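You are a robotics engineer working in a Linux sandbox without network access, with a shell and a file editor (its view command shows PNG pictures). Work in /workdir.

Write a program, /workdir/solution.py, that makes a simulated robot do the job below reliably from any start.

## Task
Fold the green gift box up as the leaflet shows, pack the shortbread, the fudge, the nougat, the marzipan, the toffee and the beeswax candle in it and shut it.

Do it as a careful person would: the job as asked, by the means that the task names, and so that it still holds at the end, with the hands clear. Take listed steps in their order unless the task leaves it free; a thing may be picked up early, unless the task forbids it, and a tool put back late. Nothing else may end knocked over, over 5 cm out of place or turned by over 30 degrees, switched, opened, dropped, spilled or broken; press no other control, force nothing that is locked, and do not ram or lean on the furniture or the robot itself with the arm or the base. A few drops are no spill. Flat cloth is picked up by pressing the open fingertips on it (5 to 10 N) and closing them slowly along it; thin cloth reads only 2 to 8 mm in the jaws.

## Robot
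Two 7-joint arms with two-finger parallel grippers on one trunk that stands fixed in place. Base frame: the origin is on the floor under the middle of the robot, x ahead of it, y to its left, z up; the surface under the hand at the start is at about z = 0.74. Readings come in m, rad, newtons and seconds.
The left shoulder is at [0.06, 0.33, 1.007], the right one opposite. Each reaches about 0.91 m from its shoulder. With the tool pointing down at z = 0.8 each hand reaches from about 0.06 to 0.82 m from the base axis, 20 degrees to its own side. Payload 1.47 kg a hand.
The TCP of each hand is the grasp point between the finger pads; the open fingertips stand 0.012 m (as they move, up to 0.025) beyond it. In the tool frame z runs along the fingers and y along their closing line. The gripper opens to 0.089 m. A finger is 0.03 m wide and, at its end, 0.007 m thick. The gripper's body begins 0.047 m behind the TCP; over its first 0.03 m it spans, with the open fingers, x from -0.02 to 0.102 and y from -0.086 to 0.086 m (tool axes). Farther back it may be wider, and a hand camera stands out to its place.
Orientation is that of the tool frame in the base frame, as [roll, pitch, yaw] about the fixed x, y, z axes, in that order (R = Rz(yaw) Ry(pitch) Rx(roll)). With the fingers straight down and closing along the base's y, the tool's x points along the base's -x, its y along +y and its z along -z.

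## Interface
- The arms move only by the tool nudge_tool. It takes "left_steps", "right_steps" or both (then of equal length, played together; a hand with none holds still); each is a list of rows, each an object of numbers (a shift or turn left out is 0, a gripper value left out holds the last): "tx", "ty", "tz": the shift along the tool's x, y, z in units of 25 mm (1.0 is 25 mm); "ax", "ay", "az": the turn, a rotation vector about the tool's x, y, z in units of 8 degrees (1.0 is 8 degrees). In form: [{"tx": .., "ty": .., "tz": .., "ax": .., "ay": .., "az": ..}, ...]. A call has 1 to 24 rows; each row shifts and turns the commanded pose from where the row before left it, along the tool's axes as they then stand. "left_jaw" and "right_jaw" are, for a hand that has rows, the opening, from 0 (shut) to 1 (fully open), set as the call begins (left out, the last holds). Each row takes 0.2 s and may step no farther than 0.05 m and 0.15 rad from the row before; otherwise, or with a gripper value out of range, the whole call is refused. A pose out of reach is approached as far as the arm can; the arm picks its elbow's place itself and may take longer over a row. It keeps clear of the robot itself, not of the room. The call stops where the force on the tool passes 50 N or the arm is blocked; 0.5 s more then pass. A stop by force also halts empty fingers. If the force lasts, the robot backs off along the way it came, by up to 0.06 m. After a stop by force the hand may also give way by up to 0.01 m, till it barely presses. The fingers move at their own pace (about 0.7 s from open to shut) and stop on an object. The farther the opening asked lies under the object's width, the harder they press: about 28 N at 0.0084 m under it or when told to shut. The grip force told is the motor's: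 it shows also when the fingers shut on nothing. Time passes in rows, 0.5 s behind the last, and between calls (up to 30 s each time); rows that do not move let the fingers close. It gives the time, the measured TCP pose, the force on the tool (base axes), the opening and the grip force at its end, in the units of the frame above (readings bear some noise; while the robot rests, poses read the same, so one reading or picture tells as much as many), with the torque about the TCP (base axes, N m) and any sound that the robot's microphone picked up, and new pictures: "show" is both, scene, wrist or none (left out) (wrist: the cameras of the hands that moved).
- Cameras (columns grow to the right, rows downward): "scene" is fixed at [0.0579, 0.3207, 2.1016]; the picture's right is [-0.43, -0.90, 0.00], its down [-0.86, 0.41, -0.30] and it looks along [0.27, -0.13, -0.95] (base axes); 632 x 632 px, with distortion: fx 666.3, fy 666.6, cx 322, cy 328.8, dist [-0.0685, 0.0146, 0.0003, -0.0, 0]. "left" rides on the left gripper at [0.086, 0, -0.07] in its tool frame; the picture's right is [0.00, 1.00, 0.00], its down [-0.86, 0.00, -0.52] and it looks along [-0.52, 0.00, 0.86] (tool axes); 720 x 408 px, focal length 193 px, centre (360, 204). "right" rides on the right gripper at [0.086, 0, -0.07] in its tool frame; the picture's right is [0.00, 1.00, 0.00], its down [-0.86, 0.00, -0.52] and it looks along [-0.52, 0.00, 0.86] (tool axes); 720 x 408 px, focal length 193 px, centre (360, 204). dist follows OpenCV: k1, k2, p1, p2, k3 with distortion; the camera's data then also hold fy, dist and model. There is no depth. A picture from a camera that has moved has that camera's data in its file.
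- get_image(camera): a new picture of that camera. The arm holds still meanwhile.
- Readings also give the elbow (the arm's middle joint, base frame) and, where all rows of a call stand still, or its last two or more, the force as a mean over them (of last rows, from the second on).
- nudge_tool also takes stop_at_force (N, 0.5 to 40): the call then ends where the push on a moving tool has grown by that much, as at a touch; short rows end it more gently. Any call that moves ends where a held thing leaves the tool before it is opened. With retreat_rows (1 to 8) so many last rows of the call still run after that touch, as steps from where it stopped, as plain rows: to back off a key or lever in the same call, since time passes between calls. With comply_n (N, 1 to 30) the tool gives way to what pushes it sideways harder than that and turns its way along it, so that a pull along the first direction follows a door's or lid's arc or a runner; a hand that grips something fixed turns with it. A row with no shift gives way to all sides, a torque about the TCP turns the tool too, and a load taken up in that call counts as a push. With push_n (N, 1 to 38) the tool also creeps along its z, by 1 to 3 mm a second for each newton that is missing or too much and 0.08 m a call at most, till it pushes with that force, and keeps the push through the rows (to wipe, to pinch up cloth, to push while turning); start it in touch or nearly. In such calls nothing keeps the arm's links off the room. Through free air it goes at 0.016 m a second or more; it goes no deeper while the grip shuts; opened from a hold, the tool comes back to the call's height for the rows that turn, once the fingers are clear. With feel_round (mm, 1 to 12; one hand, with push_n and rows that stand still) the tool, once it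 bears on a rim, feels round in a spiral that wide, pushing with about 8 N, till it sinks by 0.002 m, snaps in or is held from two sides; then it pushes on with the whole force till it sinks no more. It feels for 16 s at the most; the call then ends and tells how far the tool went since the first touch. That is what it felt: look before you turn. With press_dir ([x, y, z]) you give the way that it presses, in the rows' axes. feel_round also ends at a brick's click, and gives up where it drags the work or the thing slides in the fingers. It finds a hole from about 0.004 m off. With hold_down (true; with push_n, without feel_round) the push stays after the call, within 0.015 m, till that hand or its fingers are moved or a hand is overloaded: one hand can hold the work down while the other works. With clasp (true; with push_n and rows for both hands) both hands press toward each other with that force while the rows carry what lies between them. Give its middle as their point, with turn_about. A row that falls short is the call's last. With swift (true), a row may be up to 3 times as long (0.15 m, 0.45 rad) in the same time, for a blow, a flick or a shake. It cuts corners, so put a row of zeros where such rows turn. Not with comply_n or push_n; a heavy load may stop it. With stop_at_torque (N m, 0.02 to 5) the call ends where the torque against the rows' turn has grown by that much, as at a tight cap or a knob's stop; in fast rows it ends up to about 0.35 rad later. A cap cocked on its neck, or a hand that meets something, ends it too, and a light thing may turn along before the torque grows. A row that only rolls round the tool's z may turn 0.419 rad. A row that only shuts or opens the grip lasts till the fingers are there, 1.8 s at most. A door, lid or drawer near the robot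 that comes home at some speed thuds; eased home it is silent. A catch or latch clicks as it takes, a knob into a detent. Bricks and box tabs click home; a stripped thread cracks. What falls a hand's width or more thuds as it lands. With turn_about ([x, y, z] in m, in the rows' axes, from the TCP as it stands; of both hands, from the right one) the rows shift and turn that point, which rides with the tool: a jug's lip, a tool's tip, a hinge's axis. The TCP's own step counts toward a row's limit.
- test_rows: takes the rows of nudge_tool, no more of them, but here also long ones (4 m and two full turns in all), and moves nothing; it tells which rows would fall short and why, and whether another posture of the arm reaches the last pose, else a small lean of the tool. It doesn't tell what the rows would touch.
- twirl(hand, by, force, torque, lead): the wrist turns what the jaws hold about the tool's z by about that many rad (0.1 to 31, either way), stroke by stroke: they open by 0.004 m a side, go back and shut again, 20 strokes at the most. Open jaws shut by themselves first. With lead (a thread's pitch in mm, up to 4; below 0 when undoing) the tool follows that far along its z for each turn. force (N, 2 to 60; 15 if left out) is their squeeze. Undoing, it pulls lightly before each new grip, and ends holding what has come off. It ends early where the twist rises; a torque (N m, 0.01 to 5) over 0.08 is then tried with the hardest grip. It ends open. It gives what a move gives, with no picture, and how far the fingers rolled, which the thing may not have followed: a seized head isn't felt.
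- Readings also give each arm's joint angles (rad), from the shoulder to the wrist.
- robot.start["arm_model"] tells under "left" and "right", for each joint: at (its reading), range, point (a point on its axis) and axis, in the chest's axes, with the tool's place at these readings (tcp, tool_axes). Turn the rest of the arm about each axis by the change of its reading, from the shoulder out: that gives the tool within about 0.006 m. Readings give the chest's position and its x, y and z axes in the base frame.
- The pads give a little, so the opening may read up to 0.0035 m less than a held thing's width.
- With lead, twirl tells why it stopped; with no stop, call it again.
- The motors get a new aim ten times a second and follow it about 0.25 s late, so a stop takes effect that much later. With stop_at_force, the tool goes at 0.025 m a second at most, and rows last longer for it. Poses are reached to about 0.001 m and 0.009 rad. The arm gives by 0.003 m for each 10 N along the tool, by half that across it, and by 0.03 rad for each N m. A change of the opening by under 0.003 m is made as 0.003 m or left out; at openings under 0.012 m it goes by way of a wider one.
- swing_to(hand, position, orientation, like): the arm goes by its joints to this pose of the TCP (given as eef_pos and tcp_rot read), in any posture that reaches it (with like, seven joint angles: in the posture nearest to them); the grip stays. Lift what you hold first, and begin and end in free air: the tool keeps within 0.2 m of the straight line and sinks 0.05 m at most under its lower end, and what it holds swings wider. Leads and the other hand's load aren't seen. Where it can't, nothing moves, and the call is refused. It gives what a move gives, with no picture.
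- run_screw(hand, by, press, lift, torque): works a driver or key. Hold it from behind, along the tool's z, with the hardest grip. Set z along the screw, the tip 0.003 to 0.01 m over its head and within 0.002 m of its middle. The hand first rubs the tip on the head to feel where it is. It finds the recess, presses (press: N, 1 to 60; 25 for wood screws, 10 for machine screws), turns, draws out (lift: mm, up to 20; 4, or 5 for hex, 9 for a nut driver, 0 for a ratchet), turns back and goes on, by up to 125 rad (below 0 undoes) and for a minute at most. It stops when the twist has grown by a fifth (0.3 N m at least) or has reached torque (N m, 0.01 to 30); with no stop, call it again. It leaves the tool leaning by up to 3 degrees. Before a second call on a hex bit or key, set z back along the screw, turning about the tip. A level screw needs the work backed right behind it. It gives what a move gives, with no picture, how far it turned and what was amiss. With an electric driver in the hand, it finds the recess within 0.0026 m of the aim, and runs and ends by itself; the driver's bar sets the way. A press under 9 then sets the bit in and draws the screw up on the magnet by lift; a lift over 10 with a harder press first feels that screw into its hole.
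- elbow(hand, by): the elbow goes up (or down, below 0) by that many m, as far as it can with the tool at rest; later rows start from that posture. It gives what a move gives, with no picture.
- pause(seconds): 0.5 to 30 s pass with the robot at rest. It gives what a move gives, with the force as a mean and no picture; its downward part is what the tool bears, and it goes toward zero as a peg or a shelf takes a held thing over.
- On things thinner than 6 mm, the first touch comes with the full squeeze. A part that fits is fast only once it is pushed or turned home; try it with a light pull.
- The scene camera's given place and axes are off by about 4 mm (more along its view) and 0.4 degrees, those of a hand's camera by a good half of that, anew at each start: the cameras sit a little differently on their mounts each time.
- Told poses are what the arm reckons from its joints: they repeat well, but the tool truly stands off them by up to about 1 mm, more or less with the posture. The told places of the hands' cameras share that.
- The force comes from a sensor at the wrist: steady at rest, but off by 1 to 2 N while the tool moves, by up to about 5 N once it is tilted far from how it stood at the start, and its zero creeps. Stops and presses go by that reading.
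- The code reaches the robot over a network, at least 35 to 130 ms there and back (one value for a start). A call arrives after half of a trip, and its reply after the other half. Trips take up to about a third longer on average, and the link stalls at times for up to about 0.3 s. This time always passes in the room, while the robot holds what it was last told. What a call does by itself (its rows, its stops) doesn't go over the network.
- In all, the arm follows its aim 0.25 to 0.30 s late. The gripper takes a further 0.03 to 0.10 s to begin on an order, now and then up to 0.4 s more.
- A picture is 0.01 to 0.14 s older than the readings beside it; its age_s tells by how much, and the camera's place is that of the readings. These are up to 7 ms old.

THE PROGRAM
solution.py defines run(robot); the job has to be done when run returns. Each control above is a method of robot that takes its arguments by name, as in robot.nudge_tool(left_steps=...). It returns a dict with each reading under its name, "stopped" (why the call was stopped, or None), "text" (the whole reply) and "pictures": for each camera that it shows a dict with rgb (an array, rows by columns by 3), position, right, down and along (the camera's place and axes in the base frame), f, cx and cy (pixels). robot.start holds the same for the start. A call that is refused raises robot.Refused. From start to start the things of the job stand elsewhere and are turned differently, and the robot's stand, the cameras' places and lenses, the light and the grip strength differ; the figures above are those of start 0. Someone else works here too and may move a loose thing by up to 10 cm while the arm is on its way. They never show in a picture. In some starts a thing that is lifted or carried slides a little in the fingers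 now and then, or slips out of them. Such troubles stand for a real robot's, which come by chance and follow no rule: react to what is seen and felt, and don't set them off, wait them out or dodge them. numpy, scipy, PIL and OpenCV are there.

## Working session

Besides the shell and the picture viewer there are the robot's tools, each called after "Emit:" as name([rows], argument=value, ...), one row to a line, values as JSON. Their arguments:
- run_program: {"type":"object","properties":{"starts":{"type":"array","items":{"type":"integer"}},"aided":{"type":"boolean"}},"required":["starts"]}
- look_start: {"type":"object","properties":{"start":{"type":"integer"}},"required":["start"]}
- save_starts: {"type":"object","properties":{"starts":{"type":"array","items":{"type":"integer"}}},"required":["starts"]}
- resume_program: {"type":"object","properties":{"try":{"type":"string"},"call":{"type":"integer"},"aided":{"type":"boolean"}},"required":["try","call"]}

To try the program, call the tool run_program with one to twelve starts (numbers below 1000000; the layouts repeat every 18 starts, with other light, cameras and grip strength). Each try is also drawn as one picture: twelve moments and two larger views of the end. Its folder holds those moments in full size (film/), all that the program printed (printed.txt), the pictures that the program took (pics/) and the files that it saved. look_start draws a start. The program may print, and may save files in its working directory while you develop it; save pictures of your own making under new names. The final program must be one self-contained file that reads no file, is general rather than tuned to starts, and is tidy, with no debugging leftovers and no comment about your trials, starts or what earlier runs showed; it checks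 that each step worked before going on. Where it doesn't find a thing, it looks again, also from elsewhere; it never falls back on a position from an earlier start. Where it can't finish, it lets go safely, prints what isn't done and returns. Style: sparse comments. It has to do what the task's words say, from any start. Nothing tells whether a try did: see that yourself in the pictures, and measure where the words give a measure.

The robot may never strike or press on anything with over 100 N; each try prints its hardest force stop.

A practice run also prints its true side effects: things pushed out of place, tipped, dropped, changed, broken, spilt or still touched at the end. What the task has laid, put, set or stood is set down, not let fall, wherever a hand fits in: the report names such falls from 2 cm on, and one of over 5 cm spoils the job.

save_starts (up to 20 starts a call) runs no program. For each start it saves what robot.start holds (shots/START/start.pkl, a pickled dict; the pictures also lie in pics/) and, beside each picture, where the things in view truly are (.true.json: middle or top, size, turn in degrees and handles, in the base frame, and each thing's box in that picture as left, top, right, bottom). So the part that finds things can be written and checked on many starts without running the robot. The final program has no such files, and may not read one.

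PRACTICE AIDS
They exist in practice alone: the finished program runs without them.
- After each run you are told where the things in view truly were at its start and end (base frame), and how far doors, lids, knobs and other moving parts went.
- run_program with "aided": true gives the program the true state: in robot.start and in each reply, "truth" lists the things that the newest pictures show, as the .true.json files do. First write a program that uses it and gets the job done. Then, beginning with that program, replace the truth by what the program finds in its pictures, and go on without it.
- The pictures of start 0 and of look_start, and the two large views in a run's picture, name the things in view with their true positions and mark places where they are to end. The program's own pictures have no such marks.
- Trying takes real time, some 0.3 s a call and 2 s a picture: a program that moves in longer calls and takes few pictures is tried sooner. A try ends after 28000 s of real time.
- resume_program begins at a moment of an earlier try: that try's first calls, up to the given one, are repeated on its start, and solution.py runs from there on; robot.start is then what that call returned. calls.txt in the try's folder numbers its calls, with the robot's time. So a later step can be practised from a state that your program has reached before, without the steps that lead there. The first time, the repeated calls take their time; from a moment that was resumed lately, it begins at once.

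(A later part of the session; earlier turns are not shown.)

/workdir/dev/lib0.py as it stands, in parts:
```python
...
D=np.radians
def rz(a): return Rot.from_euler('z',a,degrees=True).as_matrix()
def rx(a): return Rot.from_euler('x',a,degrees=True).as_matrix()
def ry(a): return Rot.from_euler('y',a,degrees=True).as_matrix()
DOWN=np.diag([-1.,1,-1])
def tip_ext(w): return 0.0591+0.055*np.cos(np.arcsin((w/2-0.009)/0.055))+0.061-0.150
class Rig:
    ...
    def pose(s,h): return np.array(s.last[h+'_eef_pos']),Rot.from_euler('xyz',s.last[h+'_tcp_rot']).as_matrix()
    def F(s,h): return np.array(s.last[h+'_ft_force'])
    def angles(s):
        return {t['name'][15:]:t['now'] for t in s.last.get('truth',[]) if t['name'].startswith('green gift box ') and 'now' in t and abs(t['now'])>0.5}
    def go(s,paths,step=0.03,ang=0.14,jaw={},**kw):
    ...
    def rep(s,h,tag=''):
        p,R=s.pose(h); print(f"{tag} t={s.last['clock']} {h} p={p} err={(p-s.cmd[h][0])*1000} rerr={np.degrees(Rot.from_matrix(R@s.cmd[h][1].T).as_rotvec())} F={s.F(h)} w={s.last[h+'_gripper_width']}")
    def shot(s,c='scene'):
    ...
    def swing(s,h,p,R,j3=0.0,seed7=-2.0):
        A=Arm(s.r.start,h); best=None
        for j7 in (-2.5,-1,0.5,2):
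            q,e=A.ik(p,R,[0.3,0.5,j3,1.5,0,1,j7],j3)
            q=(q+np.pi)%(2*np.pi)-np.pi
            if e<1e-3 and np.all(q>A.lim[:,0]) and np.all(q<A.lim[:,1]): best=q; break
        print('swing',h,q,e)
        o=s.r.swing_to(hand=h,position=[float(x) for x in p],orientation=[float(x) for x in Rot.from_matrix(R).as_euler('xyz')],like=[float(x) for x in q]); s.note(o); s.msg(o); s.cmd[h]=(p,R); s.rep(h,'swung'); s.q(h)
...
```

Emit:
run_program(starts=[17], aided=true)

```text
start 17: the program ran to its end; ended at 25 s after 18 calls; force stops 0; side effects: gift box is still touched; picture: runs/008_start17/film.png
truly, at the start (base frame, m): green gift box middle [0.4, 0.229, 0.741], turned 2.0 degrees; shortbread middle [0.398, -0.234, 0.75], turned 108.0 degrees; green gift box inside top [0.4, 0.23, 0.743], turned 2.0 degrees; fudge middle [0.319, -0.107, 0.75], turned -61.0 degrees; nougat middle [0.514, -0.124, 0.75], turned 62.0 degrees; marzipan middle [0.348, -0.012, 0.749], turned 172.0 degrees; toffee middle [0.322, -0.212, 0.749], turned 161.0 degrees; beeswax candle middle [0.395, -0.095, 0.75], turned 140.0 degrees; green gift box front wall middle [0.404, 0.128, 0.741], turned to -0.0 degrees (shut 90.0, open 0.0); green gift box wall top middle [0.405, 0.101, 0.741], turned to -0.0 degrees (shut 90.0, open 0.0); green gift box inner wall middle [0.406, 0.074, 0.741], turned to -0.0 degrees (shut 90.0, open 0.0); green gift box right front ear middle [0.525, 0.131, 0.741], turned to -0.0 degrees (shut 90.0, open 0.0); green gift box right side middle [0.521, 0.233, 0.741], turned to 0.0 degrees (shut 90.0, open 0.0); green gift box left front ear middle [0.284, 0.122, 0.741], turned to -0.0 degrees (shut 90.0, open 0.0); orange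 flat plug middle [0.433, -0.292, 0.745], turned -89.0 degrees; green gift box left side middle [0.28, 0.224, 0.741], turned to -0.0 degrees (shut 90.0, open 0.0)
truly, at the end (base frame, m): green gift box middle [0.406, 0.24, 0.741], turned 2.0 degrees; shortbread middle [0.398, -0.234, 0.75], turned 108.0 degrees; green gift box inside top [0.406, 0.242, 0.743], turned 2.0 degrees; marzipan middle [0.348, -0.012, 0.749], turned 172.0 degrees; toffee middle [0.322, -0.212, 0.749], turned 161.0 degrees; green gift box left side middle [0.285, 0.235, 0.742], turned to 0.0 degrees (shut 90.0, open 0.0); green gift box right side middle [0.526, 0.246, 0.742], turned to 0.0 degrees (shut 90.0, open 0.0); green gift box front wall middle [0.41, 0.14, 0.742], turned to 0.0 degrees (shut 90.0, open 0.0); green gift box left back ear middle [0.281, 0.335, 0.742], turned to 0.0 degrees (shut 90.0, open 0.0); green gift box right front ear middle [0.531, 0.143, 0.742], turned to 0.0 degrees (shut 90.0, open 0.0); green gift box wall top middle [0.411, 0.112, 0.742], turned to -0.0 degrees (shut 90.0, open 0.0); green gift box inner wall middle [0.412, 0.086, 0.742], turned to -0.0 degrees (shut 90.0, open 0.0); green gift box left front ear middle [0.29, 0.133, 0.742], turned to 0.0 degrees (shut 90.0, open 0.0); green gift box back wall middle [0.401, 0.341, 0.741], turned to 0.0 degrees (shut 90.0, open 0.0); green gift box right back ear middle [0.522, 0.346, 0.742], turned to 0.0 degrees (shut 90.0, open 0.0); green gift box left lid wing middle [0.287, 0.435, 0.742], turned to 0.0 degrees (shut 90.0, open 0.0)
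truly, parts that move: green gift box front wall turns from 90 (shut) to 0 (open) degrees: -0 at the start, -0 to -0 on the way, 0 at the end; green gift box wall top turns from 90 (shut) to 0 (open) degrees: -0 at the start, -0 to -0 on the way, -0 at the end; green gift box inner wall turns from 90 (shut) to 0 (open) degrees: -0 at the start, -0 to -0 on the way, -0 at the end; green gift box right front ear turns from 90 (shut) to 0 (open) degrees: -0 at the start, -0 to -0 on the way, 0 at the end; green gift box right side turns from 90 (shut) to 0 (open) degrees: 0 at the start, 0 to 0 on the way, 0 at the end; green gift box left front ear turns from 90 (shut) to 0 (open) degrees: -0 at the start, -0 to -0 on the way, 0 at the end; green gift box left side turns from 90 (shut) to 0 (open) degrees: -0 at the start, -0 to -0 on the way, 0 at the end; green gift box left back ear turns from 90 (shut) to 0 (open) degrees: 0 at the start, 0 to 0 on the way, 0 at the end
0.  -0.3  0.5] w=0.0888
[-0.1516  0.0402  0.0003]
up1 t=13.9 left p=[0.2899 0.2652 0.7563] err=[-0.3 -0.2 -0.4] rerr=[-0.0033  0.0958 -0.0976] F=[ 0.1 -0.1  0.4] w=0.0888
  stopped: stopped in row 4 (left hand): the force on the tool changed by as much as was asked; the commanded pose now li
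edge t=15.4 left p=[0.2929 0.2653 0.7562] err=[0. 0. 0.] rerr=[0. 0. 0.] F=[-0.1 -0.3  0.5] w=0.0888
 t=15.4 right p=[0.4558 0.2057 0.7657] err=[ 0.9  2.3 -0.1] rerr=[ 0.2311 -0.0489  0.0026] F=[ -4.7 -11.4  30.8] w=0.0
[0.406, 0.24, 0.741] {}
edge u [-0.1489  0.04    0.0001]
a0 t=16.2 left p=[0.2967 0.2652 0.7568] err=[-0.1976 -0.2396  0.6   ] rerr=[ 0.2948 -0.238  -0.0982] F=[0.6 0.3 0.1] w=0.0888
{} [0.406, 0.24, 0.741] [ -5.3 -12.8  32.4]
a2 t=17.0 left p=[0.2962 0.2653 0.7583] err=[-0.7274 -0.1406  0.3899] rerr=[ 0.2948 -0.238  -0.0982] F=[ 0.2 -0.1  0.1] w=0.0888
{} [0.406, 0.24, 0.741] [ -5.4 -12.6  32.5]
a4 t=17.8 left p=[0.2971 0.265  0.7599] err=[ 0.0831 -0.4438  0.2819] rerr=[ 0.301  -0.4095  0.016 ] F=[0.6 0.2 0.3] w=0.0888
{} [0.406, 0.24, 0.741] [ -4.9 -12.1  31.8]
a7 t=18.7 left p=[0.2969 0.265  0.7621] err=[-0.3626 -0.4523 -0.0716] rerr=[ 0.354  -0.2933 -0.0985] F=[0.3 0.6 0.2] w=0.0888
{} [0.406, 0.24, 0.741] [ -5.2 -12.4  32.2]
a10 t=19.5 left p=[0.2975 0.2652 0.7648] err=[-0.1415 -0.2656  0.0912] rerr=[ 0.301  -0.4095  0.016 ] F=[ 0.1  0.1 -0.3] w=0.0888
{} [0.406, 0.24, 0.741] [ -5.5 -12.4  32.5]
a15 t=20.3 left p=[0.298  0.2656 0.7697] err=[-0.5662  0.1021  0.8179] rerr=[ 0.3006 -0.4098 -0.0986] F=[-0.1  0.2  0. ] w=0.0888
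{} [0.406, 0.24, 0.741] [ -5.6 -12.4  32.8]
a22 t=21.2 left p=[0.3003 0.2649 0.7754] err=[-0.1634 -0.6641  0.8443] rerr=[ 0.301  -0.4095  0.016 ] F=[0.1 0.3 0. ] w=0.0888
{} [0.406, 0.24, 0.741] [ -5.1 -12.2  32.4]
a30 t=22.1 left p=[0.303  0.2652 0.7807] err=[-0.4583 -0.4687  0.    ] rerr=[ 0.301  -0.4095  0.016 ] F=[ 0.3 -0.1 -0.1] w=0.0888
{} [0.406, 0.24, 0.741] [ -5.1 -12.   32.2]
a45 t=23.0 left p=[0.3113 0.2654 0.7917] err=[ 0.0594 -0.5405  0.8518] rerr=[ 0.301  -0.4095  0.016 ] F=[0.2 0.4 0. ] w=0.0888
{} [0.406, 0.24, 0.741] [ -5.1 -11.9  32.3]
a60 t=23.8 left p=[0.3211 0.2661 0.799 ] err=[-0.2826 -0.1946  0.3648] rerr=[ 0.3006 -0.4098 -0.0986] F=[ 0.3 -0.2  0.1] w=0.0888
{} [0.406, 0.24, 0.741] [ -5.  -11.9  32.3]
back t=25.0 left p=[0.2906 0.2649 0.7989] err=[-0.8009 -0.3477  0.2648] rerr=[ 0.3006 -0.4098 -0.0986] F=[0.2 0.  0.3] w=0.0888
{} 69.03120875358582
   q left [0.239, -0.546, 0.079, 3.119, 0.01, 0.482, 1.904]
```

```bash
cd /workdir; head -22 $(ls -d runs/*|tail -1)/printed.txt | cut -c1-200
```

```text
[-0.0431 -0.0015 -0.0161]
swing left [ 0.2955 -0.8189  0.      3.0281 -0.0376  0.8502  1.9249] 1.889621341118524e-06
swung t=5.9 left p=[0.2908 0.2651 0.8645] err=[ 0.5151 -0.093   0.446 ] rerr=[-0.0033  0.0958 -0.0403] F=[ 0.  -0.4  0.3] w=0.0888
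   q left [0.272, -0.813, 0.03, 3.025, -0.009, 0.85, 1.904]
swing right [ 0.8728  0.5408 -0.      1.6694  0.3629  0.7002 -2.5555] 1.2166817679939688e-07
swung t=7.9 right p=[0.4511 0.1926 0.871 ] err=[-0.2149  0.382  -0.4923] rerr=[-0.195  -0.1213 -0.0755] F=[-0.2  0.5 -0.2] w=0.0888
   q right [0.838, 0.543, 0.044, 1.669, 0.323, 0.693, -2.527]
   q left [0.227, -0.323, 0.072, 3.126, -0.019, 0.257, 1.918]
   q right [0.798, 0.717, 0.106, 1.7, 0.349, 0.49, -2.599]
hold t=11.5 right p=[0.4549 0.2034 0.7658] err=[0. 0. 0.] rerr=[0. 0. 0.] F=[ -4.7 -10.9  27.9] w=0.0
[0.405, 0.238, 0.741]
  stopped: stopped in row 5 (left hand): the force on the tool changed by as much as was asked; the commanded pose now li
touch t=13.1 left p=[0.2902 0.2654 0.7564] err=[0. 0. 0.] rerr=[0. 0. 0.] F=[ 0.  -0.3  0.5] w=0.0888
[-0.1516  0.0402  0.0003]
up1 t=13.9 left p=[0.2899 0.2652 0.7563] err=[-0.3 -0.2 -0.4] rerr=[-0.0033  0.0958 -0.0976] F=[ 0.1 -0.1  0.4] w=0.0888
  stopped: stopped in row 4 (left hand): the force on the tool changed by as much as was asked; the commanded pose now li
edge t=15.4 left p=[0.2929 0.2653 0.7562] err=[0. 0. 0.] rerr=[0. 0. 0.] F=[-0.1 -0.3  0.5] w=0.0888
 t=15.4 right p=[0.4558 0.2057 0.7657] err=[ 0.9  2.3 -0.1] rerr=[ 0.2311 -0.0489  0.0026] F=[ -4.7 -11.4  30.8] w=0.0
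[0.406, 0.24, 0.741] {}
edge u [-0.1489  0.04    0.0001]
a0 t=16.2 left p=[0.2967 0.2652 0.7568] err=[-0.1976 -0.2396  0.6   ] rerr=[ 0.2948 -0.238  -0.0982] F=[0.6 0.3 0.1] w=0.0888
{} [0.406, 0.24, 0.741] [ -5.3 -12.8  32.4]
```

```bash
cd /workdir; cat > dev/e4.py <<'E'
def run(robot):
    g=Rig(robot); t0=time.time()
    b=g.T['green gift box']; c=np.array(b['centre']); c[2]=0.74; B=rz(b['yaw'])
    W=lambda u,v,z: c+B@np.array([u,v,z])
    Rl=B@rx(-15)@rz(-90)@DOWN
    tipL=W(0.07,0.05,0.003+0.004)
    Rr=B@ry(-5)@rz(90)@DOWN
    w=0.0887
    off=Rr@np.array([0,w/2,tip_ext(w)]); print(off)
    tip=W(-0.1455-0.004,-0.04,0.0012)
    g.swing('right',tip-off+[0,0,0.1],Rr)
    g.swing('left',tipL-Rl[:,2]*0.025+[0,0,0.1],Rl)
    pl=tipL-Rl[:,2]*0.025
    o=g.go({'left':[(pl+[0,0,0.005],Rl)],'right':[(tip-off+[0,0,0.005],Rr)]},step=0.045,jaw={'left':0,'right':1}); g.q('left'); g.q('right')
    o=g.go({'left':[(pl-[0,0,0.009],Rl)],'right':[(tip-off,Rr)]},step=0.003,show='wrist'); g.rep('left','hold'); g.rep('right'); print(g.T['green gift box']['centre'])
    h='right'
    p0=tip-off+B[:,0]*0.004
    L=0.049
    def arc(a,pre=0.004): return p0+B@np.array([L*(1-np.cos(D(a)))+pre,0,L*np.sin(D(a))])
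    for pre in [0,0.002]:
        o=g.go({h:[(arc(0,pre),Rr)]}); g.rep(h,f'pre{pre}')
    for a in [0,2,4,7,10,15,22,30,45,60]:
        o=g.go({h:[(arc(a),Rr)]},show='wrist'); g.rep(h,f'a{a}'); print(g.angles(),g.T['green gift box']['centre'],g.F('left'))
    q=g.cmd[h][0].copy()
    o=g.go({h:[(q-B[:,0]*0.03,Rr)]},step=0.01,show='both'); g.rep(h,'back'); print(g.angles(), time.time()-t0); g.q(h)
E
sed -i "s/ rerr={np.degrees(Rot.from_matrix(R@s.cmd\[h\]\[1\].T).as_rotvec())}//; s/err={(p-s.cmd\[h\]\[0\])\*1000}/err={np.round((p-s.cmd[h][0])*1000,1)}/" dev/lib0.py
cat dev/lib0.py dev/kin.py dev/e4.py > solution.py
```

```text
(no output)
```

Emit:
run_program(starts=[17], aided=true)

```text
start 17: the program ran to its end; ended at 27 s after 17 calls; force stops 0; side effects: gift box is still touched; picture: runs/009_start17/film.png
truly, at the start (base frame, m): green gift box middle [0.4, 0.229, 0.741], turned 2.0 degrees; shortbread middle [0.398, -0.234, 0.75], turned 108.0 degrees; green gift box inside top [0.4, 0.23, 0.743], turned 2.0 degrees; fudge middle [0.319, -0.107, 0.75], turned -61.0 degrees; nougat middle [0.514, -0.124, 0.75], turned 62.0 degrees; marzipan middle [0.348, -0.012, 0.749], turned 172.0 degrees; toffee middle [0.322, -0.212, 0.749], turned 161.0 degrees; beeswax candle middle [0.395, -0.095, 0.75], turned 140.0 degrees; green gift box front wall middle [0.404, 0.128, 0.741], turned to -0.0 degrees (shut 90.0, open 0.0); green gift box wall top middle [0.405, 0.101, 0.741], turned to -0.0 degrees (shut 90.0, open 0.0); green gift box inner wall middle [0.406, 0.074, 0.741], turned to -0.0 degrees (shut 90.0, open 0.0); green gift box right front ear middle [0.525, 0.131, 0.741], turned to -0.0 degrees (shut 90.0, open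 0.0); green gift box right side middle [0.521, 0.233, 0.741], turned to 0.0 degrees (shut 90.0, open 0.0); green gift box left front ear middle [0.284, 0.122, 0.741], turned to -0.0 degrees (shut 90.0, open 0.0); orange flat plug middle [0.433, -0.292, 0.745], turned -89.0 degrees; green gift box left side middle [0.28, 0.224, 0.741], turned to -0.0 degrees (shut 90.0, open 0.0)
truly, at the end (base frame, m): green gift box middle [0.402, 0.229, 0.741], turned 2.0 degrees; green gift box inside top [0.402, 0.23, 0.743], turned 2.0 degrees; nougat middle [0.514, -0.124, 0.75], turned 62.0 degrees; marzipan middle [0.348, -0.012, 0.749], turned 172.0 degrees; green gift box left side middle [0.281, 0.224, 0.742], turned to -0.0 degrees (shut 90.0, open 0.0); green gift box right back ear middle [0.518, 0.333, 0.742], turned to 0.0 degrees (shut 90.0, open 0.0); green gift box right side middle [0.522, 0.233, 0.741], turned to 0.0 degrees (shut 90.0, open 0.0); green gift box left front ear middle [0.285, 0.122, 0.742], turned to -0.0 degrees (shut 90.0, open 0.0); green gift box back wall middle [0.398, 0.329, 0.741], turned to 0.0 degrees (shut 90.0, open 0.0); green gift box front wall middle [0.406, 0.128, 0.742], turned to -0.0 degrees (shut 90.0, open 0.0); green gift box wall top middle [0.407, 0.1, 0.742], turned to -0.0 degrees (shut 90.0, open 0.0); green gift box right lid wing middle [0.504, 0.432, 0.742], turned to 0.0 degrees (shut 90.0, open 0.0); green gift box left back ear middle [0.278, 0.324, 0.742], turned to 0.0 degrees (shut 90.0, open 0.0); green gift box lid middle [0.394, 0.425, 0.742], turned to -0.0 degrees (shut 90.0, open 0.0); green gift box inner wall middle [0.408, 0.074, 0.742], turned to -0.0 degrees (shut 90.0, open 0.0); green gift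 box right front ear middle [0.526, 0.131, 0.742], turned to 0.0 degrees (shut 90.0, open 0.0)
truly, parts that move: green gift box front wall turns from 90 (shut) to 0 (open) degrees: -0 at the start, -0 to -0 on the way, -0 at the end; green gift box wall top turns from 90 (shut) to 0 (open) degrees: -0 at the start, -0 to -0 on the way, -0 at the end; green gift box inner wall turns from 90 (shut) to 0 (open) degrees: -0 at the start, -0 to -0 on the way, -0 at the end; green gift box right front ear turns from 90 (shut) to 0 (open) degrees: -0 at the start, -0 to -0 on the way, 0 at the end; green gift box right side turns from 90 (shut) to 0 (open) degrees: 0 at the start, 0 to 0 on the way, 0 at the end; green gift box left front ear turns from 90 (shut) to 0 (open) degrees: -0 at the start, -0 to -0 on the way, -0 at the end; green gift box left side turns from 90 (shut) to 0 (open) degrees: -0 at the start, -0 to -0 on the way, -0 at the end; green gift box left back ear turns from 90 (shut) to 0 (open) degrees: 0 at the start, 0 to 0 on the way, 0 at the end
1]
swing right [ 1.1682  0.4119 -0.      1.8349 -0.1044  0.8604  2.7708] 1.1113690518888154e-07
swung t=6.7 right p=[0.2949 0.1857 0.8571] err=[-0.2  0.4 -0.2] F=[ 0.  -0.1  0.1] w=0.0888
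   q right [1.18, 0.415, -0.01, 1.829, -0.103, 0.866, 2.768]
swing left [-0.0074 -0.0557  0.      2.4159  0.366   0.8082  1.3406] 6.671579698147478e-07
swung t=12.1 left p=[0.4676 0.288  0.8713] err=[-0.4  0.1  0.2] F=[ 0.4  0.3 -0.3] w=0.0888
   q left [0.19, -0.059, -0.197, 2.421, 0.353, 0.801, 1.349]
   q left [0.19, 0.183, -0.161, 2.456, 0.571, 0.557, 1.14]
   q right [1.182, 0.583, -0.021, 1.876, -0.115, 0.648, 2.789]
hold t=15.7 left p=[0.4693 0.2878 0.7696] err=[ 1.3 -0.1  7.5] F=[-4.5  0.7 16.1] w=0.0
 t=15.7 right p=[0.2951 0.1851 0.7577] err=[ 0.  -0.2  0.4] F=[ 0.  -0.2 -0.3] w=0.0888
[0.401, 0.229, 0.741]
pre0 t=16.6 right p=[0.2992 0.1853 0.7579] err=[ 0.1 -0.2  0.6] F=[-0.1  0.  -0.1] w=0.0888
pre0.002 t=17.4 right p=[0.3005 0.185  0.758 ] err=[-0.6 -0.5  0.7] F=[ 0.2 -0.2 -0.2] w=0.0888
a0 t=18.2 right p=[0.302 0.186 0.758] err=[-1.1  0.4  0.7] F=[-0.8  0.4  1.3] w=0.0888
{} [0.401, 0.229, 0.741] [-4.4  0.4 16. ]
a2 t=19.0 right p=[0.3025 0.1842 0.7586] err=[-0.6 -1.4 -0.4] F=[-0.1 -0.1 -0.1] w=0.0888
{} [0.401, 0.229, 0.741] [-4.2  0.2 16.1]
a4 t=19.8 right p=[0.3027 0.1853 0.7613] err=[-0.5 -0.3  0.6] F=[-0.1 -0.2  0. ] w=0.0888
{} [0.401, 0.229, 0.741] [-4.1  0.3 16.2]
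a7 t=20.7 right p=[0.3033 0.1856 0.7636] err=[-0.1 -0.   0.4] F=[ 0.  -0.1 -0.3] w=0.0888
{} [0.401, 0.229, 0.741] [-4.2  0.3 15.7]
a10 t=21.5 right p=[0.3028 0.1855 0.7658] err=[-1.  -0.1  0. ] F=[-0.2 -0.1 -0.1] w=0.0888
{} [0.401, 0.229, 0.741] [-3.6  0.  15.8]
a15 t=22.3 right p=[0.3041 0.185  0.7697] err=[-0.6 -0.6 -0.2] F=[-0.2  0.   0. ] w=0.0888
{} [0.401, 0.229, 0.741] [-4.   0.3 15.9]
a22 t=23.2 right p=[0.3062 0.1852 0.7755] err=[-0.4 -0.5 -0.1] F=[-0.1 -0.2 -0.2] w=0.0888
{} [0.402, 0.229, 0.741] [-3.5  0.1 15.9]
a30 t=24.0 right p=[0.3092 0.1852 0.7822] err=[-0.4 -0.6  0.4] F=[-0.3 -0.1 -0.2] w=0.0888
{} [0.402, 0.229, 0.741] [-3.6  0.1 15.7]
a45 t=24.8 right p=[0.3171 0.1858 0.7923] err=[-0.3 -0.3  0.4] F=[-0.1 -0.1  0. ] w=0.0888
{} [0.402, 0.229, 0.741] [-3.5  0.  15.5]
a60 t=25.6 right p=[0.3268 0.1866 0.8001] err=[-0.8  0.2  0.4] F=[-0.2 -0.2 -0.2] w=0.0888
{} [0.402, 0.229, 0.741] [-3.2 -0.1 15.7]
back t=26.9 right p=[0.297  0.1851 0.7997] err=[-0.6 -0.3  0. ] F=[ 0.  -0.1 -0.1] w=0.0888
{} 66.68381762504578
   q right [1.182, 0.511, -0.021, 1.866, -0.106, 0.728, 2.775]
```

```bash
cd /workdir; cat > dev/e6.py <<'E'
def run(robot):
    g=Rig(robot); t0=time.time()
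    b=g.T['green gift box']; c=np.array(b['centre']); c[2]=0.74; B=rz(b['yaw'])
    W=lambda u,v,z: c+B@np.array([u,v,z])
    Rl=B@rx(-15)@rz(-90)@DOWN
    tipL=W(0.07,0.05,0.003+0.004)
    Rr=B@ry(-3)@rz(90)@DOWN
    w=0.0887
    off=Rr@np.array([0,w/2,tip_ext(w)])
    tip=W(-0.1455-0.004,-0.04,0.0)
    g.swing('right',tip-off+[0,0,0.05],Rr)
    g.swing('left',tipL-Rl[:,2]*0.025+[0,0,0.06],Rl)
    pl=tipL-Rl[:,2]*0.025
    o=g.go({'left':[(pl+[0,0,0.005],Rl)],'right':[(tip-off+[0,0,0.005],Rr)]},step=0.045,jaw={'left':0,'right':1})
    o=g.go({'left':[(pl-[0,0,0.016],Rl)]},step=0.004,show='wrist'); g.rep('left','hold'); print(g.T['green gift box']['centre'])
    h='right'
    def trial(tag,R,loc,w,N):
        print('==',tag)
        b=g.T['green gift box']; c=np.array(b['centre']); c[2]=0.74
        off=R@np.array(loc); tip=c+B@np.array([-0.1455-0.003,-0.04,0.0])
        g.go({h:[(tip-off+[0,0,0.012]-B[:,0]*0.01,R),(tip-off+[0,0,0.003],R)]},step=0.01,jaw={h:w})
        p=tip-off+[0,0,0.003]; F0=g.F(h)
        for k in range(8):
            p=p-[0,0,0.001]; g.go({h:[(p,R)]})
            if g.F(h)[2]-F0[2]>0.9: break
        print('  floor',np.round((g.pose(h)[0]+off-c)[2]*1000,1),g.F(h)-F0)
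        for k in range(10):
            p=p+B[:,0]*(0.003 if k==0 else 0.0012); g.go({h:[(p,R)]}); F=B.T@(g.F(h)-F0)
            if -F[0]>N: break
        print('  edge',k,np.round(B.T@(g.pose(h)[0]+off-c)*1000,1),F)
        L=0.049
        for a in (3,6,12,25):
            g.go({h:[(p+B@np.array([L*(1-np.cos(D(a))),0,L*np.sin(D(a))]),R)]},step=0.004,show='wrist'); print('  a',a,np.round(B.T@(g.pose(h)[0]+off-c)*1000,1),B.T@(g.F(h)-F0),g.angles())
            if a>=6 and g.angles().get('left side',0)<a/2: break
        g.go({h:[(g.cmd[h][0]-B[:,0]*0.02,R)]},show='wrist'); print('  rel',g.angles(),g.T['green gift box']['centre'],g.F('left'))
        return g.angles().get('left side',0)>6
    e=tip_ext(w)
    if trial('pad 3deg 4N',B@ry(-3)@rz(90)@DOWN,[0,w/2,e],1,4): return
    if trial('pad 3deg 8N',B@ry(-3)@rz(90)@DOWN,[0,w/2,e],1,8): return
    if trial('pad 10deg 8N',B@ry(-10)@rz(90)@DOWN,[0,w/2,e],1,8): return
    if trial('closed back 6N',B@rz(90)@DOWN,[0,-0.007,0.025],0,6): return
    if trial('closed back tilt 6N',B@ry(-12)@rz(90)@DOWN,[0,-0.007,0.025],0,6): return
E
cat dev/lib0.py dev/kin.py dev/e6.py > solution.py
```

```text
(no output)
```

Emit:
run_program(starts=[17], aided=true)

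```text
start 17: the program ran to its end; ended at 88 s after 84 calls; force stops 0; side effects: gift box is still touched; picture: runs/010_start17/film.png
truly, at the start (base frame, m): green gift box middle [0.4, 0.229, 0.741], turned 2.0 degrees; shortbread middle [0.398, -0.234, 0.75], turned 108.0 degrees; green gift box inside top [0.4, 0.23, 0.743], turned 2.0 degrees; fudge middle [0.319, -0.107, 0.75], turned -61.0 degrees; nougat middle [0.514, -0.124, 0.75], turned 62.0 degrees; marzipan middle [0.348, -0.012, 0.749], turned 172.0 degrees; toffee middle [0.322, -0.212, 0.749], turned 161.0 degrees; beeswax candle middle [0.395, -0.095, 0.75], turned 140.0 degrees; green gift box front wall middle [0.404, 0.128, 0.741], turned to -0.0 degrees (shut 90.0, open 0.0); green gift box wall top middle [0.405, 0.101, 0.741], turned to -0.0 degrees (shut 90.0, open 0.0); green gift box inner wall middle [0.406, 0.074, 0.741], turned to -0.0 degrees (shut 90.0, open 0.0); green gift box right front ear middle [0.525, 0.131, 0.741], turned to -0.0 degrees (shut 90.0, open 0.0); green gift box right side middle [0.521, 0.233, 0.741], turned to 0.0 degrees (shut 90.0, open 0.0); green gift box left front ear middle [0.284, 0.122, 0.741], turned to -0.0 degrees (shut 90.0, open 0.0); orange flat plug middle [0.433, -0.292, 0.745], turned -89.0 degrees; green gift box left side middle [0.28, 0.224, 0.741], turned to -0.0 degrees (shut 90.0, open 0.0)
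truly, at the end (base frame, m): green gift box middle [0.412, 0.228, 0.741], turned 4.0 degrees; shortbread middle [0.398, -0.234, 0.75], turned 108.0 degrees; green gift box inside top [0.412, 0.229, 0.743], turned 4.0 degrees; fudge middle [0.319, -0.107, 0.75], turned -61.0 degrees; nougat middle [0.514, -0.124, 0.75], turned 62.0 degrees; marzipan middle [0.348, -0.012, 0.749], turned 172.0 degrees; toffee middle [0.322, -0.212, 0.749], turned 161.0 degrees; beeswax candle middle [0.395, -0.095, 0.75], turned 140.0 degrees; green gift box left side middle [0.291, 0.219, 0.742], turned to -0.0 degrees (shut 90.0, open 0.0); green gift box right back ear middle [0.525, 0.336, 0.742], turned to 0.0 degrees (shut 90.0, open 0.0); green gift box right side middle [0.532, 0.236, 0.742], turned to 0.0 degrees (shut 90.0, open 0.0); green gift box back wall middle [0.405, 0.328, 0.742], turned to 0.0 degrees (shut 90.0, open 0.0); green gift box left front ear middle [0.298, 0.117, 0.742], turned to 0.0 degrees (shut 90.0, open 0.0); green gift box left back ear middle [0.285, 0.319, 0.742], turned to 0.0 degrees (shut 90.0, open 0.0); green gift box right lid wing middle [0.508, 0.434, 0.742], turned to 0.0 degrees (shut 90.0, open 0.0); green gift box lid middle [0.398, 0.423, 0.742], turned to -0.0 degrees (shut 90.0, open 0.0)
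truly, parts that move: green gift box front wall turns from 90 (shut) to 0 (open) degrees: -0 at the start, -0 to -0 on the way, -0 at the end; green gift box wall top turns from 90 (shut) to 0 (open) degrees: -0 at the start, -0 to -0 on the way, -0 at the end; green gift box inner wall turns from 90 (shut) to 0 (open) degrees: -0 at the start, -0 to -0 on the way, -0 at the end; green gift box right front ear turns from 90 (shut) to 0 (open) degrees: -0 at the start, -0 to -0 on the way, -0 at the end; green gift box right side turns from 90 (shut) to 0 (open) degrees: 0 at the start, 0 to 0 on the way, 0 at the end; green gift box left front ear turns from 90 (shut) to 0 (open) degrees: -0 at the start, -0 to -0 on the way, 0 at the end; green gift box left side turns from 90 (shut) to 0 (open) degrees: -0 at the start, -0 to 3 on the way, -0 at the end; green gift box left back ear turns from 90 (shut) to 0 (open) degrees: 0 at the start, 0 to 0 on the way, 0 at the end
swing right [ 1.156   0.5077 -0.      1.851  -0.0685  0.7612  2.7409] 1.3305138864568284e-07
swung t=6.7 right p=[0.295  0.1854 0.8046] err=[-0.6  0.1  0.1] F=[0.  0.  0.2] w=0.0888
   q right [1.183, 0.51, -0.028, 1.848, -0.054, 0.764, 2.733]
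swing left [0.0047 0.0339 0.     2.4478 0.4169 0.6929 1.2835] 2.6885490972213453e-06
swung t=12.0 left p=[0.4681 0.2881 0.8311] err=[ 0.1  0.2 -0. ] F=[ 0.2  0.  -0.4] w=0.0888
   q left [0.375, 0.038, -0.37, 2.445, 0.435, 0.7, 1.269]
hold t=15.4 left p=[0.4684 0.2874 0.7694] err=[ 0.4 -0.5 14.3] F=[-13.7  -1.7  35.3] w=0.0
[0.401, 0.229, 0.741]
== pad 3deg 4N
  floor 0.4 [-0.5 -1.1  1.7]
  edge 6 [-140.5  -40.3   -0. ] [-4.3672 -1.8487  3.2   ]
  a 3 [-140.2  -40.5    0.1] [-3.6397 -1.0736  0.5   ] {}
  a 6 [-139.5  -40.7    2.7] [-3.0156 -0.395  -0.9   ] {'left side': 3.0}
  a 12 [-137.9  -39.6   10.5] [ 0.093  -0.2034 -0.2   ] {}
  rel {} [0.406, 0.229, 0.741] [-6.3 -0.3 32.1]
== pad 3deg 8N
  floor -0.0 [-0.3 -0.6  3.7]
  edge 8 [-142.7  -39.1   -0.4] [-8.3892 -2.4087  6.4   ]
  a 3 [-142.4  -39.3   -0.1] [-7.5478 -1.2373  2.3   ] {}
  a 6 [-141.6  -40.4    0.3] [-6.445  -1.1758 -0.1   ] {'left side': 1.0}
  rel {'left side': 1.3} [0.408, 0.228, 0.741] [-2.9 -0.6 30.5]
== pad 10deg 8N
  floor 0.9 [0.6 0.3 1.4]
  edge 9 [-141.9  -39.5    0.1] [-9.2712 -1.8776  3.9   ]
  a 3 [-141.2  -40.     0.2] [-8.8505 -1.2919  1.3   ] {'left side': 1.2}
  a 6 [-140.6  -41.2    1.2] [-7.7686 -1.83   -0.7   ] {'left side': 2.1}
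  rel {'left side': 0.9} [0.41, 0.228, 0.741] [-0.4 -0.2 28.8]
== closed back 6N
  floor -0.6 [-0.8 -0.7  2. ]
  edge 8 [-141.1  -39.6   -0.7] [-7.4793 -2.1403  4.6   ]
  a 3 [-140.8  -39.7   -0.7] [-6.5205 -0.4727  0.8   ] {}
  a 6 [-140.2  -40.     1.3] [-5.5281 -0.7075 -1.    ] {'left side': 2.1}
  rel {'left side': 1.2} [0.412, 0.228, 0.741] [ 1.   0.1 27.7]
== closed back tilt 6N
  floor 1.5 [-0.8 -1.2  4.2]
  edge 9 [-136.3  -38.4    3.5] [-2.9052 -0.0987  5.3   ]
  a 3 [-134.8  -39.2    4.1] [-1.1679  0.9413  2.1   ] {}
  a 6 [-133.6  -40.     4.9] [-0.0035 -0.0999 -0.2   ] {}
  rel {} [0.412, 0.228, 0.741] [ 1.2  0.1 27.4]
```

```bash
cd /workdir; python3 - <<'E'
s=open('/workdir/dev/e6.py').read()
i=s.index("        for a in (3,6,12,25)"); j=s.index("    e=tip_ext(w)")
s=s[:i]+'''        ap=0; zf=(g.pose(h)[0]+off-c)[2]
        for k in range(16):
            z=(g.pose(h)[0]+off-c)[2]-zf; a=np.arcsin(np.clip(z/L,0,0.95)); dz=0.002 if k<7 else 0.004
            a2=np.arcsin(np.clip((z+dz)/L,0,0.95)); F=B.T@(g.F(h)-F0)
            p=p+B@np.array([L*(np.cos(a)-np.cos(a2))+np.clip((N+F[0])*0.0003,-0.001,0.001),0,dz])
            g.go({h:[(p,R)]},show='wrist'); print('  k',k,np.round(B.T@(g.pose(h)[0]+off-c)*1000,1),np.round(B.T@(g.F(h)-F0),1),g.angles())
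            if z>0.004 and g.angles().get('left side',0)<2: break
        g.go({h:[(g.cmd[h][0]-B[:,0]*0.025,R)]},show='wrist'); print('  rel',g.angles(),g.T['green gift box']['centre'],g.F('left'))
        return g.angles().get('left side',0)>6
    e=tip_ext(w)
    if trial('pad 3deg 7N',B@ry(-3)@rz(90)@DOWN,[0,w/2,e],1,7): return
    if trial('pad 10deg 8N',B@ry(-10)@rz(90)@DOWN,[0,w/2,e],1,8): return
'''
open('/workdir/dev/e6.py','w').write(s)
E
cat dev/lib0.py dev/kin.py dev/e6.py > solution.py
```

```text
(no output)
```

Emit:
run_program(starts=[17], aided=true)

```text
start 17: the program ran to its end; ended at 56 s after 51 calls; force stops 0; side effects: gift box is still touched; picture: runs/011_start17/film.png
truly, at the start (base frame, m): green gift box middle [0.4, 0.229, 0.741], turned 2.0 degrees; shortbread middle [0.398, -0.234, 0.75], turned 108.0 degrees; green gift box inside top [0.4, 0.23, 0.743], turned 2.0 degrees; fudge middle [0.319, -0.107, 0.75], turned -61.0 degrees; nougat middle [0.514, -0.124, 0.75], turned 62.0 degrees; marzipan middle [0.348, -0.012, 0.749], turned 172.0 degrees; toffee middle [0.322, -0.212, 0.749], turned 161.0 degrees; beeswax candle middle [0.395, -0.095, 0.75], turned 140.0 degrees; green gift box front wall middle [0.404, 0.128, 0.741], turned to -0.0 degrees (shut 90.0, open 0.0); green gift box wall top middle [0.405, 0.101, 0.741], turned to -0.0 degrees (shut 90.0, open 0.0); green gift box inner wall middle [0.406, 0.074, 0.741], turned to -0.0 degrees (shut 90.0, open 0.0); green gift box right front ear middle [0.525, 0.131, 0.741], turned to -0.0 degrees (shut 90.0, open 0.0); green gift box right side middle [0.521, 0.233, 0.741], turned to 0.0 degrees (shut 90.0, open 0.0); green gift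 box left front ear middle [0.284, 0.122, 0.741], turned to -0.0 degrees (shut 90.0, open 0.0); orange flat plug middle [0.433, -0.292, 0.745], turned -89.0 degrees; green gift box left side middle [0.28, 0.224, 0.741], turned to -0.0 degrees (shut 90.0, open 0.0)
truly, at the end (base frame, m): green gift box middle [0.411, 0.228, 0.741], turned 4.0 degrees; shortbread middle [0.398, -0.234, 0.75], turned 108.0 degrees; green gift box inside top [0.411, 0.229, 0.743], turned 4.0 degrees; nougat middle [0.514, -0.124, 0.75], turned 62.0 degrees; marzipan middle [0.348, -0.012, 0.749], turned 172.0 degrees; beeswax candle middle [0.395, -0.095, 0.75], turned 140.0 degrees; green gift box left side middle [0.291, 0.22, 0.742], turned to 0.0 degrees (shut 90.0, open 0.0); green gift box right back ear middle [0.525, 0.336, 0.742], turned to 0.0 degrees (shut 90.0, open 0.0); green gift box left front ear middle [0.298, 0.118, 0.742], turned to 0.0 degrees (shut 90.0, open 0.0); green gift box right side middle [0.532, 0.236, 0.742], turned to 0.0 degrees (shut 90.0, open 0.0); green gift box back wall middle [0.405, 0.328, 0.742], turned to 0.0 degrees (shut 90.0, open 0.0); green gift box front wall middle [0.418, 0.127, 0.742], turned to -0.0 degrees (shut 90.0, open 0.0); green gift box left back ear middle [0.285, 0.32, 0.742], turned to 0.0 degrees (shut 90.0, open 0.0); green gift box right lid wing middle [0.508, 0.434, 0.742], turned to 0.0 degrees (shut 90.0, open 0.0); green gift box wall top middle [0.42, 0.1, 0.742], turned to -0.0 degrees (shut 90.0, open 0.0); green gift box lid middle [0.399, 0.424, 0.742], turned to -0.0 degrees (shut 90.0, open 0.0)
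truly, parts that move: green gift box front wall turns from 90 (shut) to 0 (open) degrees: -0 at the start, -0 to -0 on the way, -0 at the end; green gift box wall top turns from 90 (shut) to 0 (open) degrees: -0 at the start, -0 to -0 on the way, -0 at the end; green gift box inner wall turns from 90 (shut) to 0 (open) degrees: -0 at the start, -0 to -0 on the way, -0 at the end; green gift box right front ear turns from 90 (shut) to 0 (open) degrees: -0 at the start, -0 to -0 on the way, -0 at the end; green gift box right side turns from 90 (shut) to 0 (open) degrees: 0 at the start, 0 to 0 on the way, 0 at the end; green gift box left front ear turns from 90 (shut) to 0 (open) degrees: -0 at the start, -0 to -0 on the way, 0 at the end; green gift box left side turns from 90 (shut) to 0 (open) degrees: -0 at the start, -0 to 10.4 on the way, 0 at the end; green gift box left back ear turns from 90 (shut) to 0 (open) degrees: 0 at the start, 0 to 0 on the way, 0 at the end
swing right [ 1.156   0.5077 -0.      1.851  -0.0685  0.7612  2.7409] 1.3305138864568284e-07
swung t=6.7 right p=[0.2952 0.1855 0.8039] err=[-0.4  0.2 -0.6] F=[-0.1 -0.1  0.1] w=0.0888
   q right [1.157, 0.508, 0.0, 1.854, -0.066, 0.756, 2.742]
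swing left [0.0047 0.0339 0.     2.4478 0.4169 0.6929 1.2835] 2.6885490972213453e-06
swung t=12.0 left p=[0.4682 0.2876 0.8313] err=[ 0.2 -0.3  0.2] F=[ 0.4  0.  -0.3] w=0.0888
   q left [0.377, 0.037, -0.37, 2.445, 0.435, 0.698, 1.271]
hold t=15.4 left p=[0.4686 0.2875 0.7694] err=[ 0.6 -0.4 14.3] F=[-12.3  -1.   34.3] w=0.0
[0.401, 0.229, 0.741]
== pad 3deg 7N
  floor 0.2 [-0.4 -0.9  1.7]
  edge 9 [-139.9  -39.8   -0.2] [-6.7657 -1.765   4.1   ]
  k 0 [-139.6  -40.    -0. ] [-4.8 -1.   1.2] {}
  k 1 [-138.9  -40.3   -0. ] [-5.6 -1.5 -0.1] {}
  k 2 [-138.2  -40.8    2.2] [-5.5 -1.4 -0.8] {'left side': 2.5}
  k 3 [-137.4  -41.5    4. ] [-5.5 -1.2 -1.1] {'left side': 4.7}
  k 4 [-137.   -41.5    5.5] [-5.2 -2.2 -1.7] {'left side': 6.6}
  k 5 [-136.4  -41.5    7.9] [-5.  -1.8 -2.2] {'left side': 9.1}
  k 6 [-135.3  -41.6    9.1] [-5.8 -2.3 -2.2] {'left side': 10.4}
  k 7 [-130.   -40.3   16.2] [-0.  -0.2 -0.1] {}
  rel {} [0.408, 0.228, 0.741] [-2.8 -0.3 29.8]
== pad 10deg 8N
  floor 0.9 [0.8 0.4 1.3]
  edge 9 [-141.7  -39.6    0.1] [-8.6576 -1.4988  4.8   ]
  k 0 [-141.3  -39.9    0.2] [-8.1 -1.   2. ] {}
  k 1 [-140.8  -40.8    0.7] [-7.3 -1.3 -0.2] {}
  k 2 [-140.2  -40.9    3.5] [-6.8 -1.5 -0.6] {'left side': 3.4}
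  k 3 [-139.7  -41.5    4.7] [-7.1 -1.8 -0.7] {'left side': 5.1}
  k 4 [-139.   -41.7    6.4] [-6.4 -2.4 -1.3] {'left side': 6.9}
  k 5 [-138.5  -41.6    8.4] [-6.6 -1.6 -1.2] {'left side': 9.2}
  k 6 [-138.   -41.8    9. ] [-7.4 -2.7 -1.5] {'left side': 10.1}
  k 7 [-131.2  -40.8   16.9] [ 0.2 -0.  -0.1] {}
  rel {} [0.411, 0.228, 0.741] [ 1.2  0.2 27.8]
```

```bash
cd /workdir; cat > dev/e7.py <<'E'
def run(robot):
    g=Rig(robot); t0=time.time()
    b=g.T['green gift box']; c=np.array(b['centre']); c[2]=0.74; B=rz(b['yaw'])
    W=lambda u,v,z: c+B@np.array([u,v,z])
    Rl=B@rx(-20)@rz(-90)@DOWN
    tipL=W(0.06,0.02,0.003+0.004)
    Rr=B@ry(-3)@rz(90)@DOWN
    w=0.0887
    off=Rr@np.array([0,w/2,tip_ext(w)])
    tip=W(-0.1455-0.004,-0.035,0.0)
    g.swing('right',tip-off+[0,0,0.05],Rr)
    g.swing('left',tipL-Rl[:,2]*0.025+[0,0,0.06],Rl)
    pl=tipL-Rl[:,2]*0.025
    o=g.go({'left':[(pl+[0,0,0.001],Rl)],'right':[(tip-off+[0,0,0.005],Rr)]},step=0.045,jaw={'left':0,'right':1})
    o=g.go({'left':[(pl-[0.011,0,0.016],Rl)]},step=0.004,show='wrist'); g.rep('left','hold'); print(g.T['green gift box']['centre'])
    h='right'
    def trial(tag,R,loc,w,N):
        print('==',tag)
        b=g.T['green gift box']; c=np.array(b['centre']); c[2]=0.74
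        off=R@np.array(loc); tip=c+B@np.array([-0.1455-0.003,-0.035,0.0])
        def rep(t): print('  ',t,np.round(B.T@(g.pose(h)[0]+off-c)*1000,1),np.round(B.T@(g.F(h)-F0),1),g.angles())
        g.go({h:[(tip-off+[0,0,0.012]-B[:,0]*0.01,R),(tip-off+[0,0,0.002],R)]},step=0.01,jaw={h:w})
        p=tip-off+[0,0,-0.0007]; F0=g.F(h)
        g.go({h:[(p,R)]}); rep('floor')
        for k in range(10):
            p=p+B[:,0]*(0.006 if k==0 else 0.002)+[0,0,0.0005*(k>0)]; g.go({h:[(p,R)]}); F=B.T@(g.F(h)-F0)
            if -F[0]>N-1: break
        rep('edge')
        L=0.049; zf=(g.pose(h)[0]+off-c)[2]
        for k in range(17):
            z=(g.pose(h)[0]+off-c)[2]-zf; a=np.arcsin(np.clip(z/L,0,0.95)); dz=0.003
            a2=np.arcsin(np.clip((z+dz)/L,0,0.95)); F=B.T@(g.F(h)-F0)
            Nk=N if z<0.016 else 6
            p=p+B@np.array([L*(np.cos(a)-np.cos(a2))+np.clip((Nk+F[0])*0.0003,-0.001,0.001),0,dz])
            g.go({h:[(p,R)]},show='wrist'); rep(k)
            if z>0.004 and g.angles().get('left side',0)<2: break
        g.go({h:[(g.cmd[h][0]-B[:,0]*0.03-[0,0,0.015*(k==16)],R)]},step=0.004,show='wrist'); print('  rel',g.angles(),g.T['green gift box']['centre'],g.F('left'))
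        return g.angles().get('left side',0)>6
    e=tip_ext(w)
    if trial('pad 3deg 13N',B@ry(-3)@rz(90)@DOWN,[0,w/2,e],1,13): return
E
cat dev/lib0.py dev/kin.py dev/e7.py > solution.py
```

```text
(no output)
```

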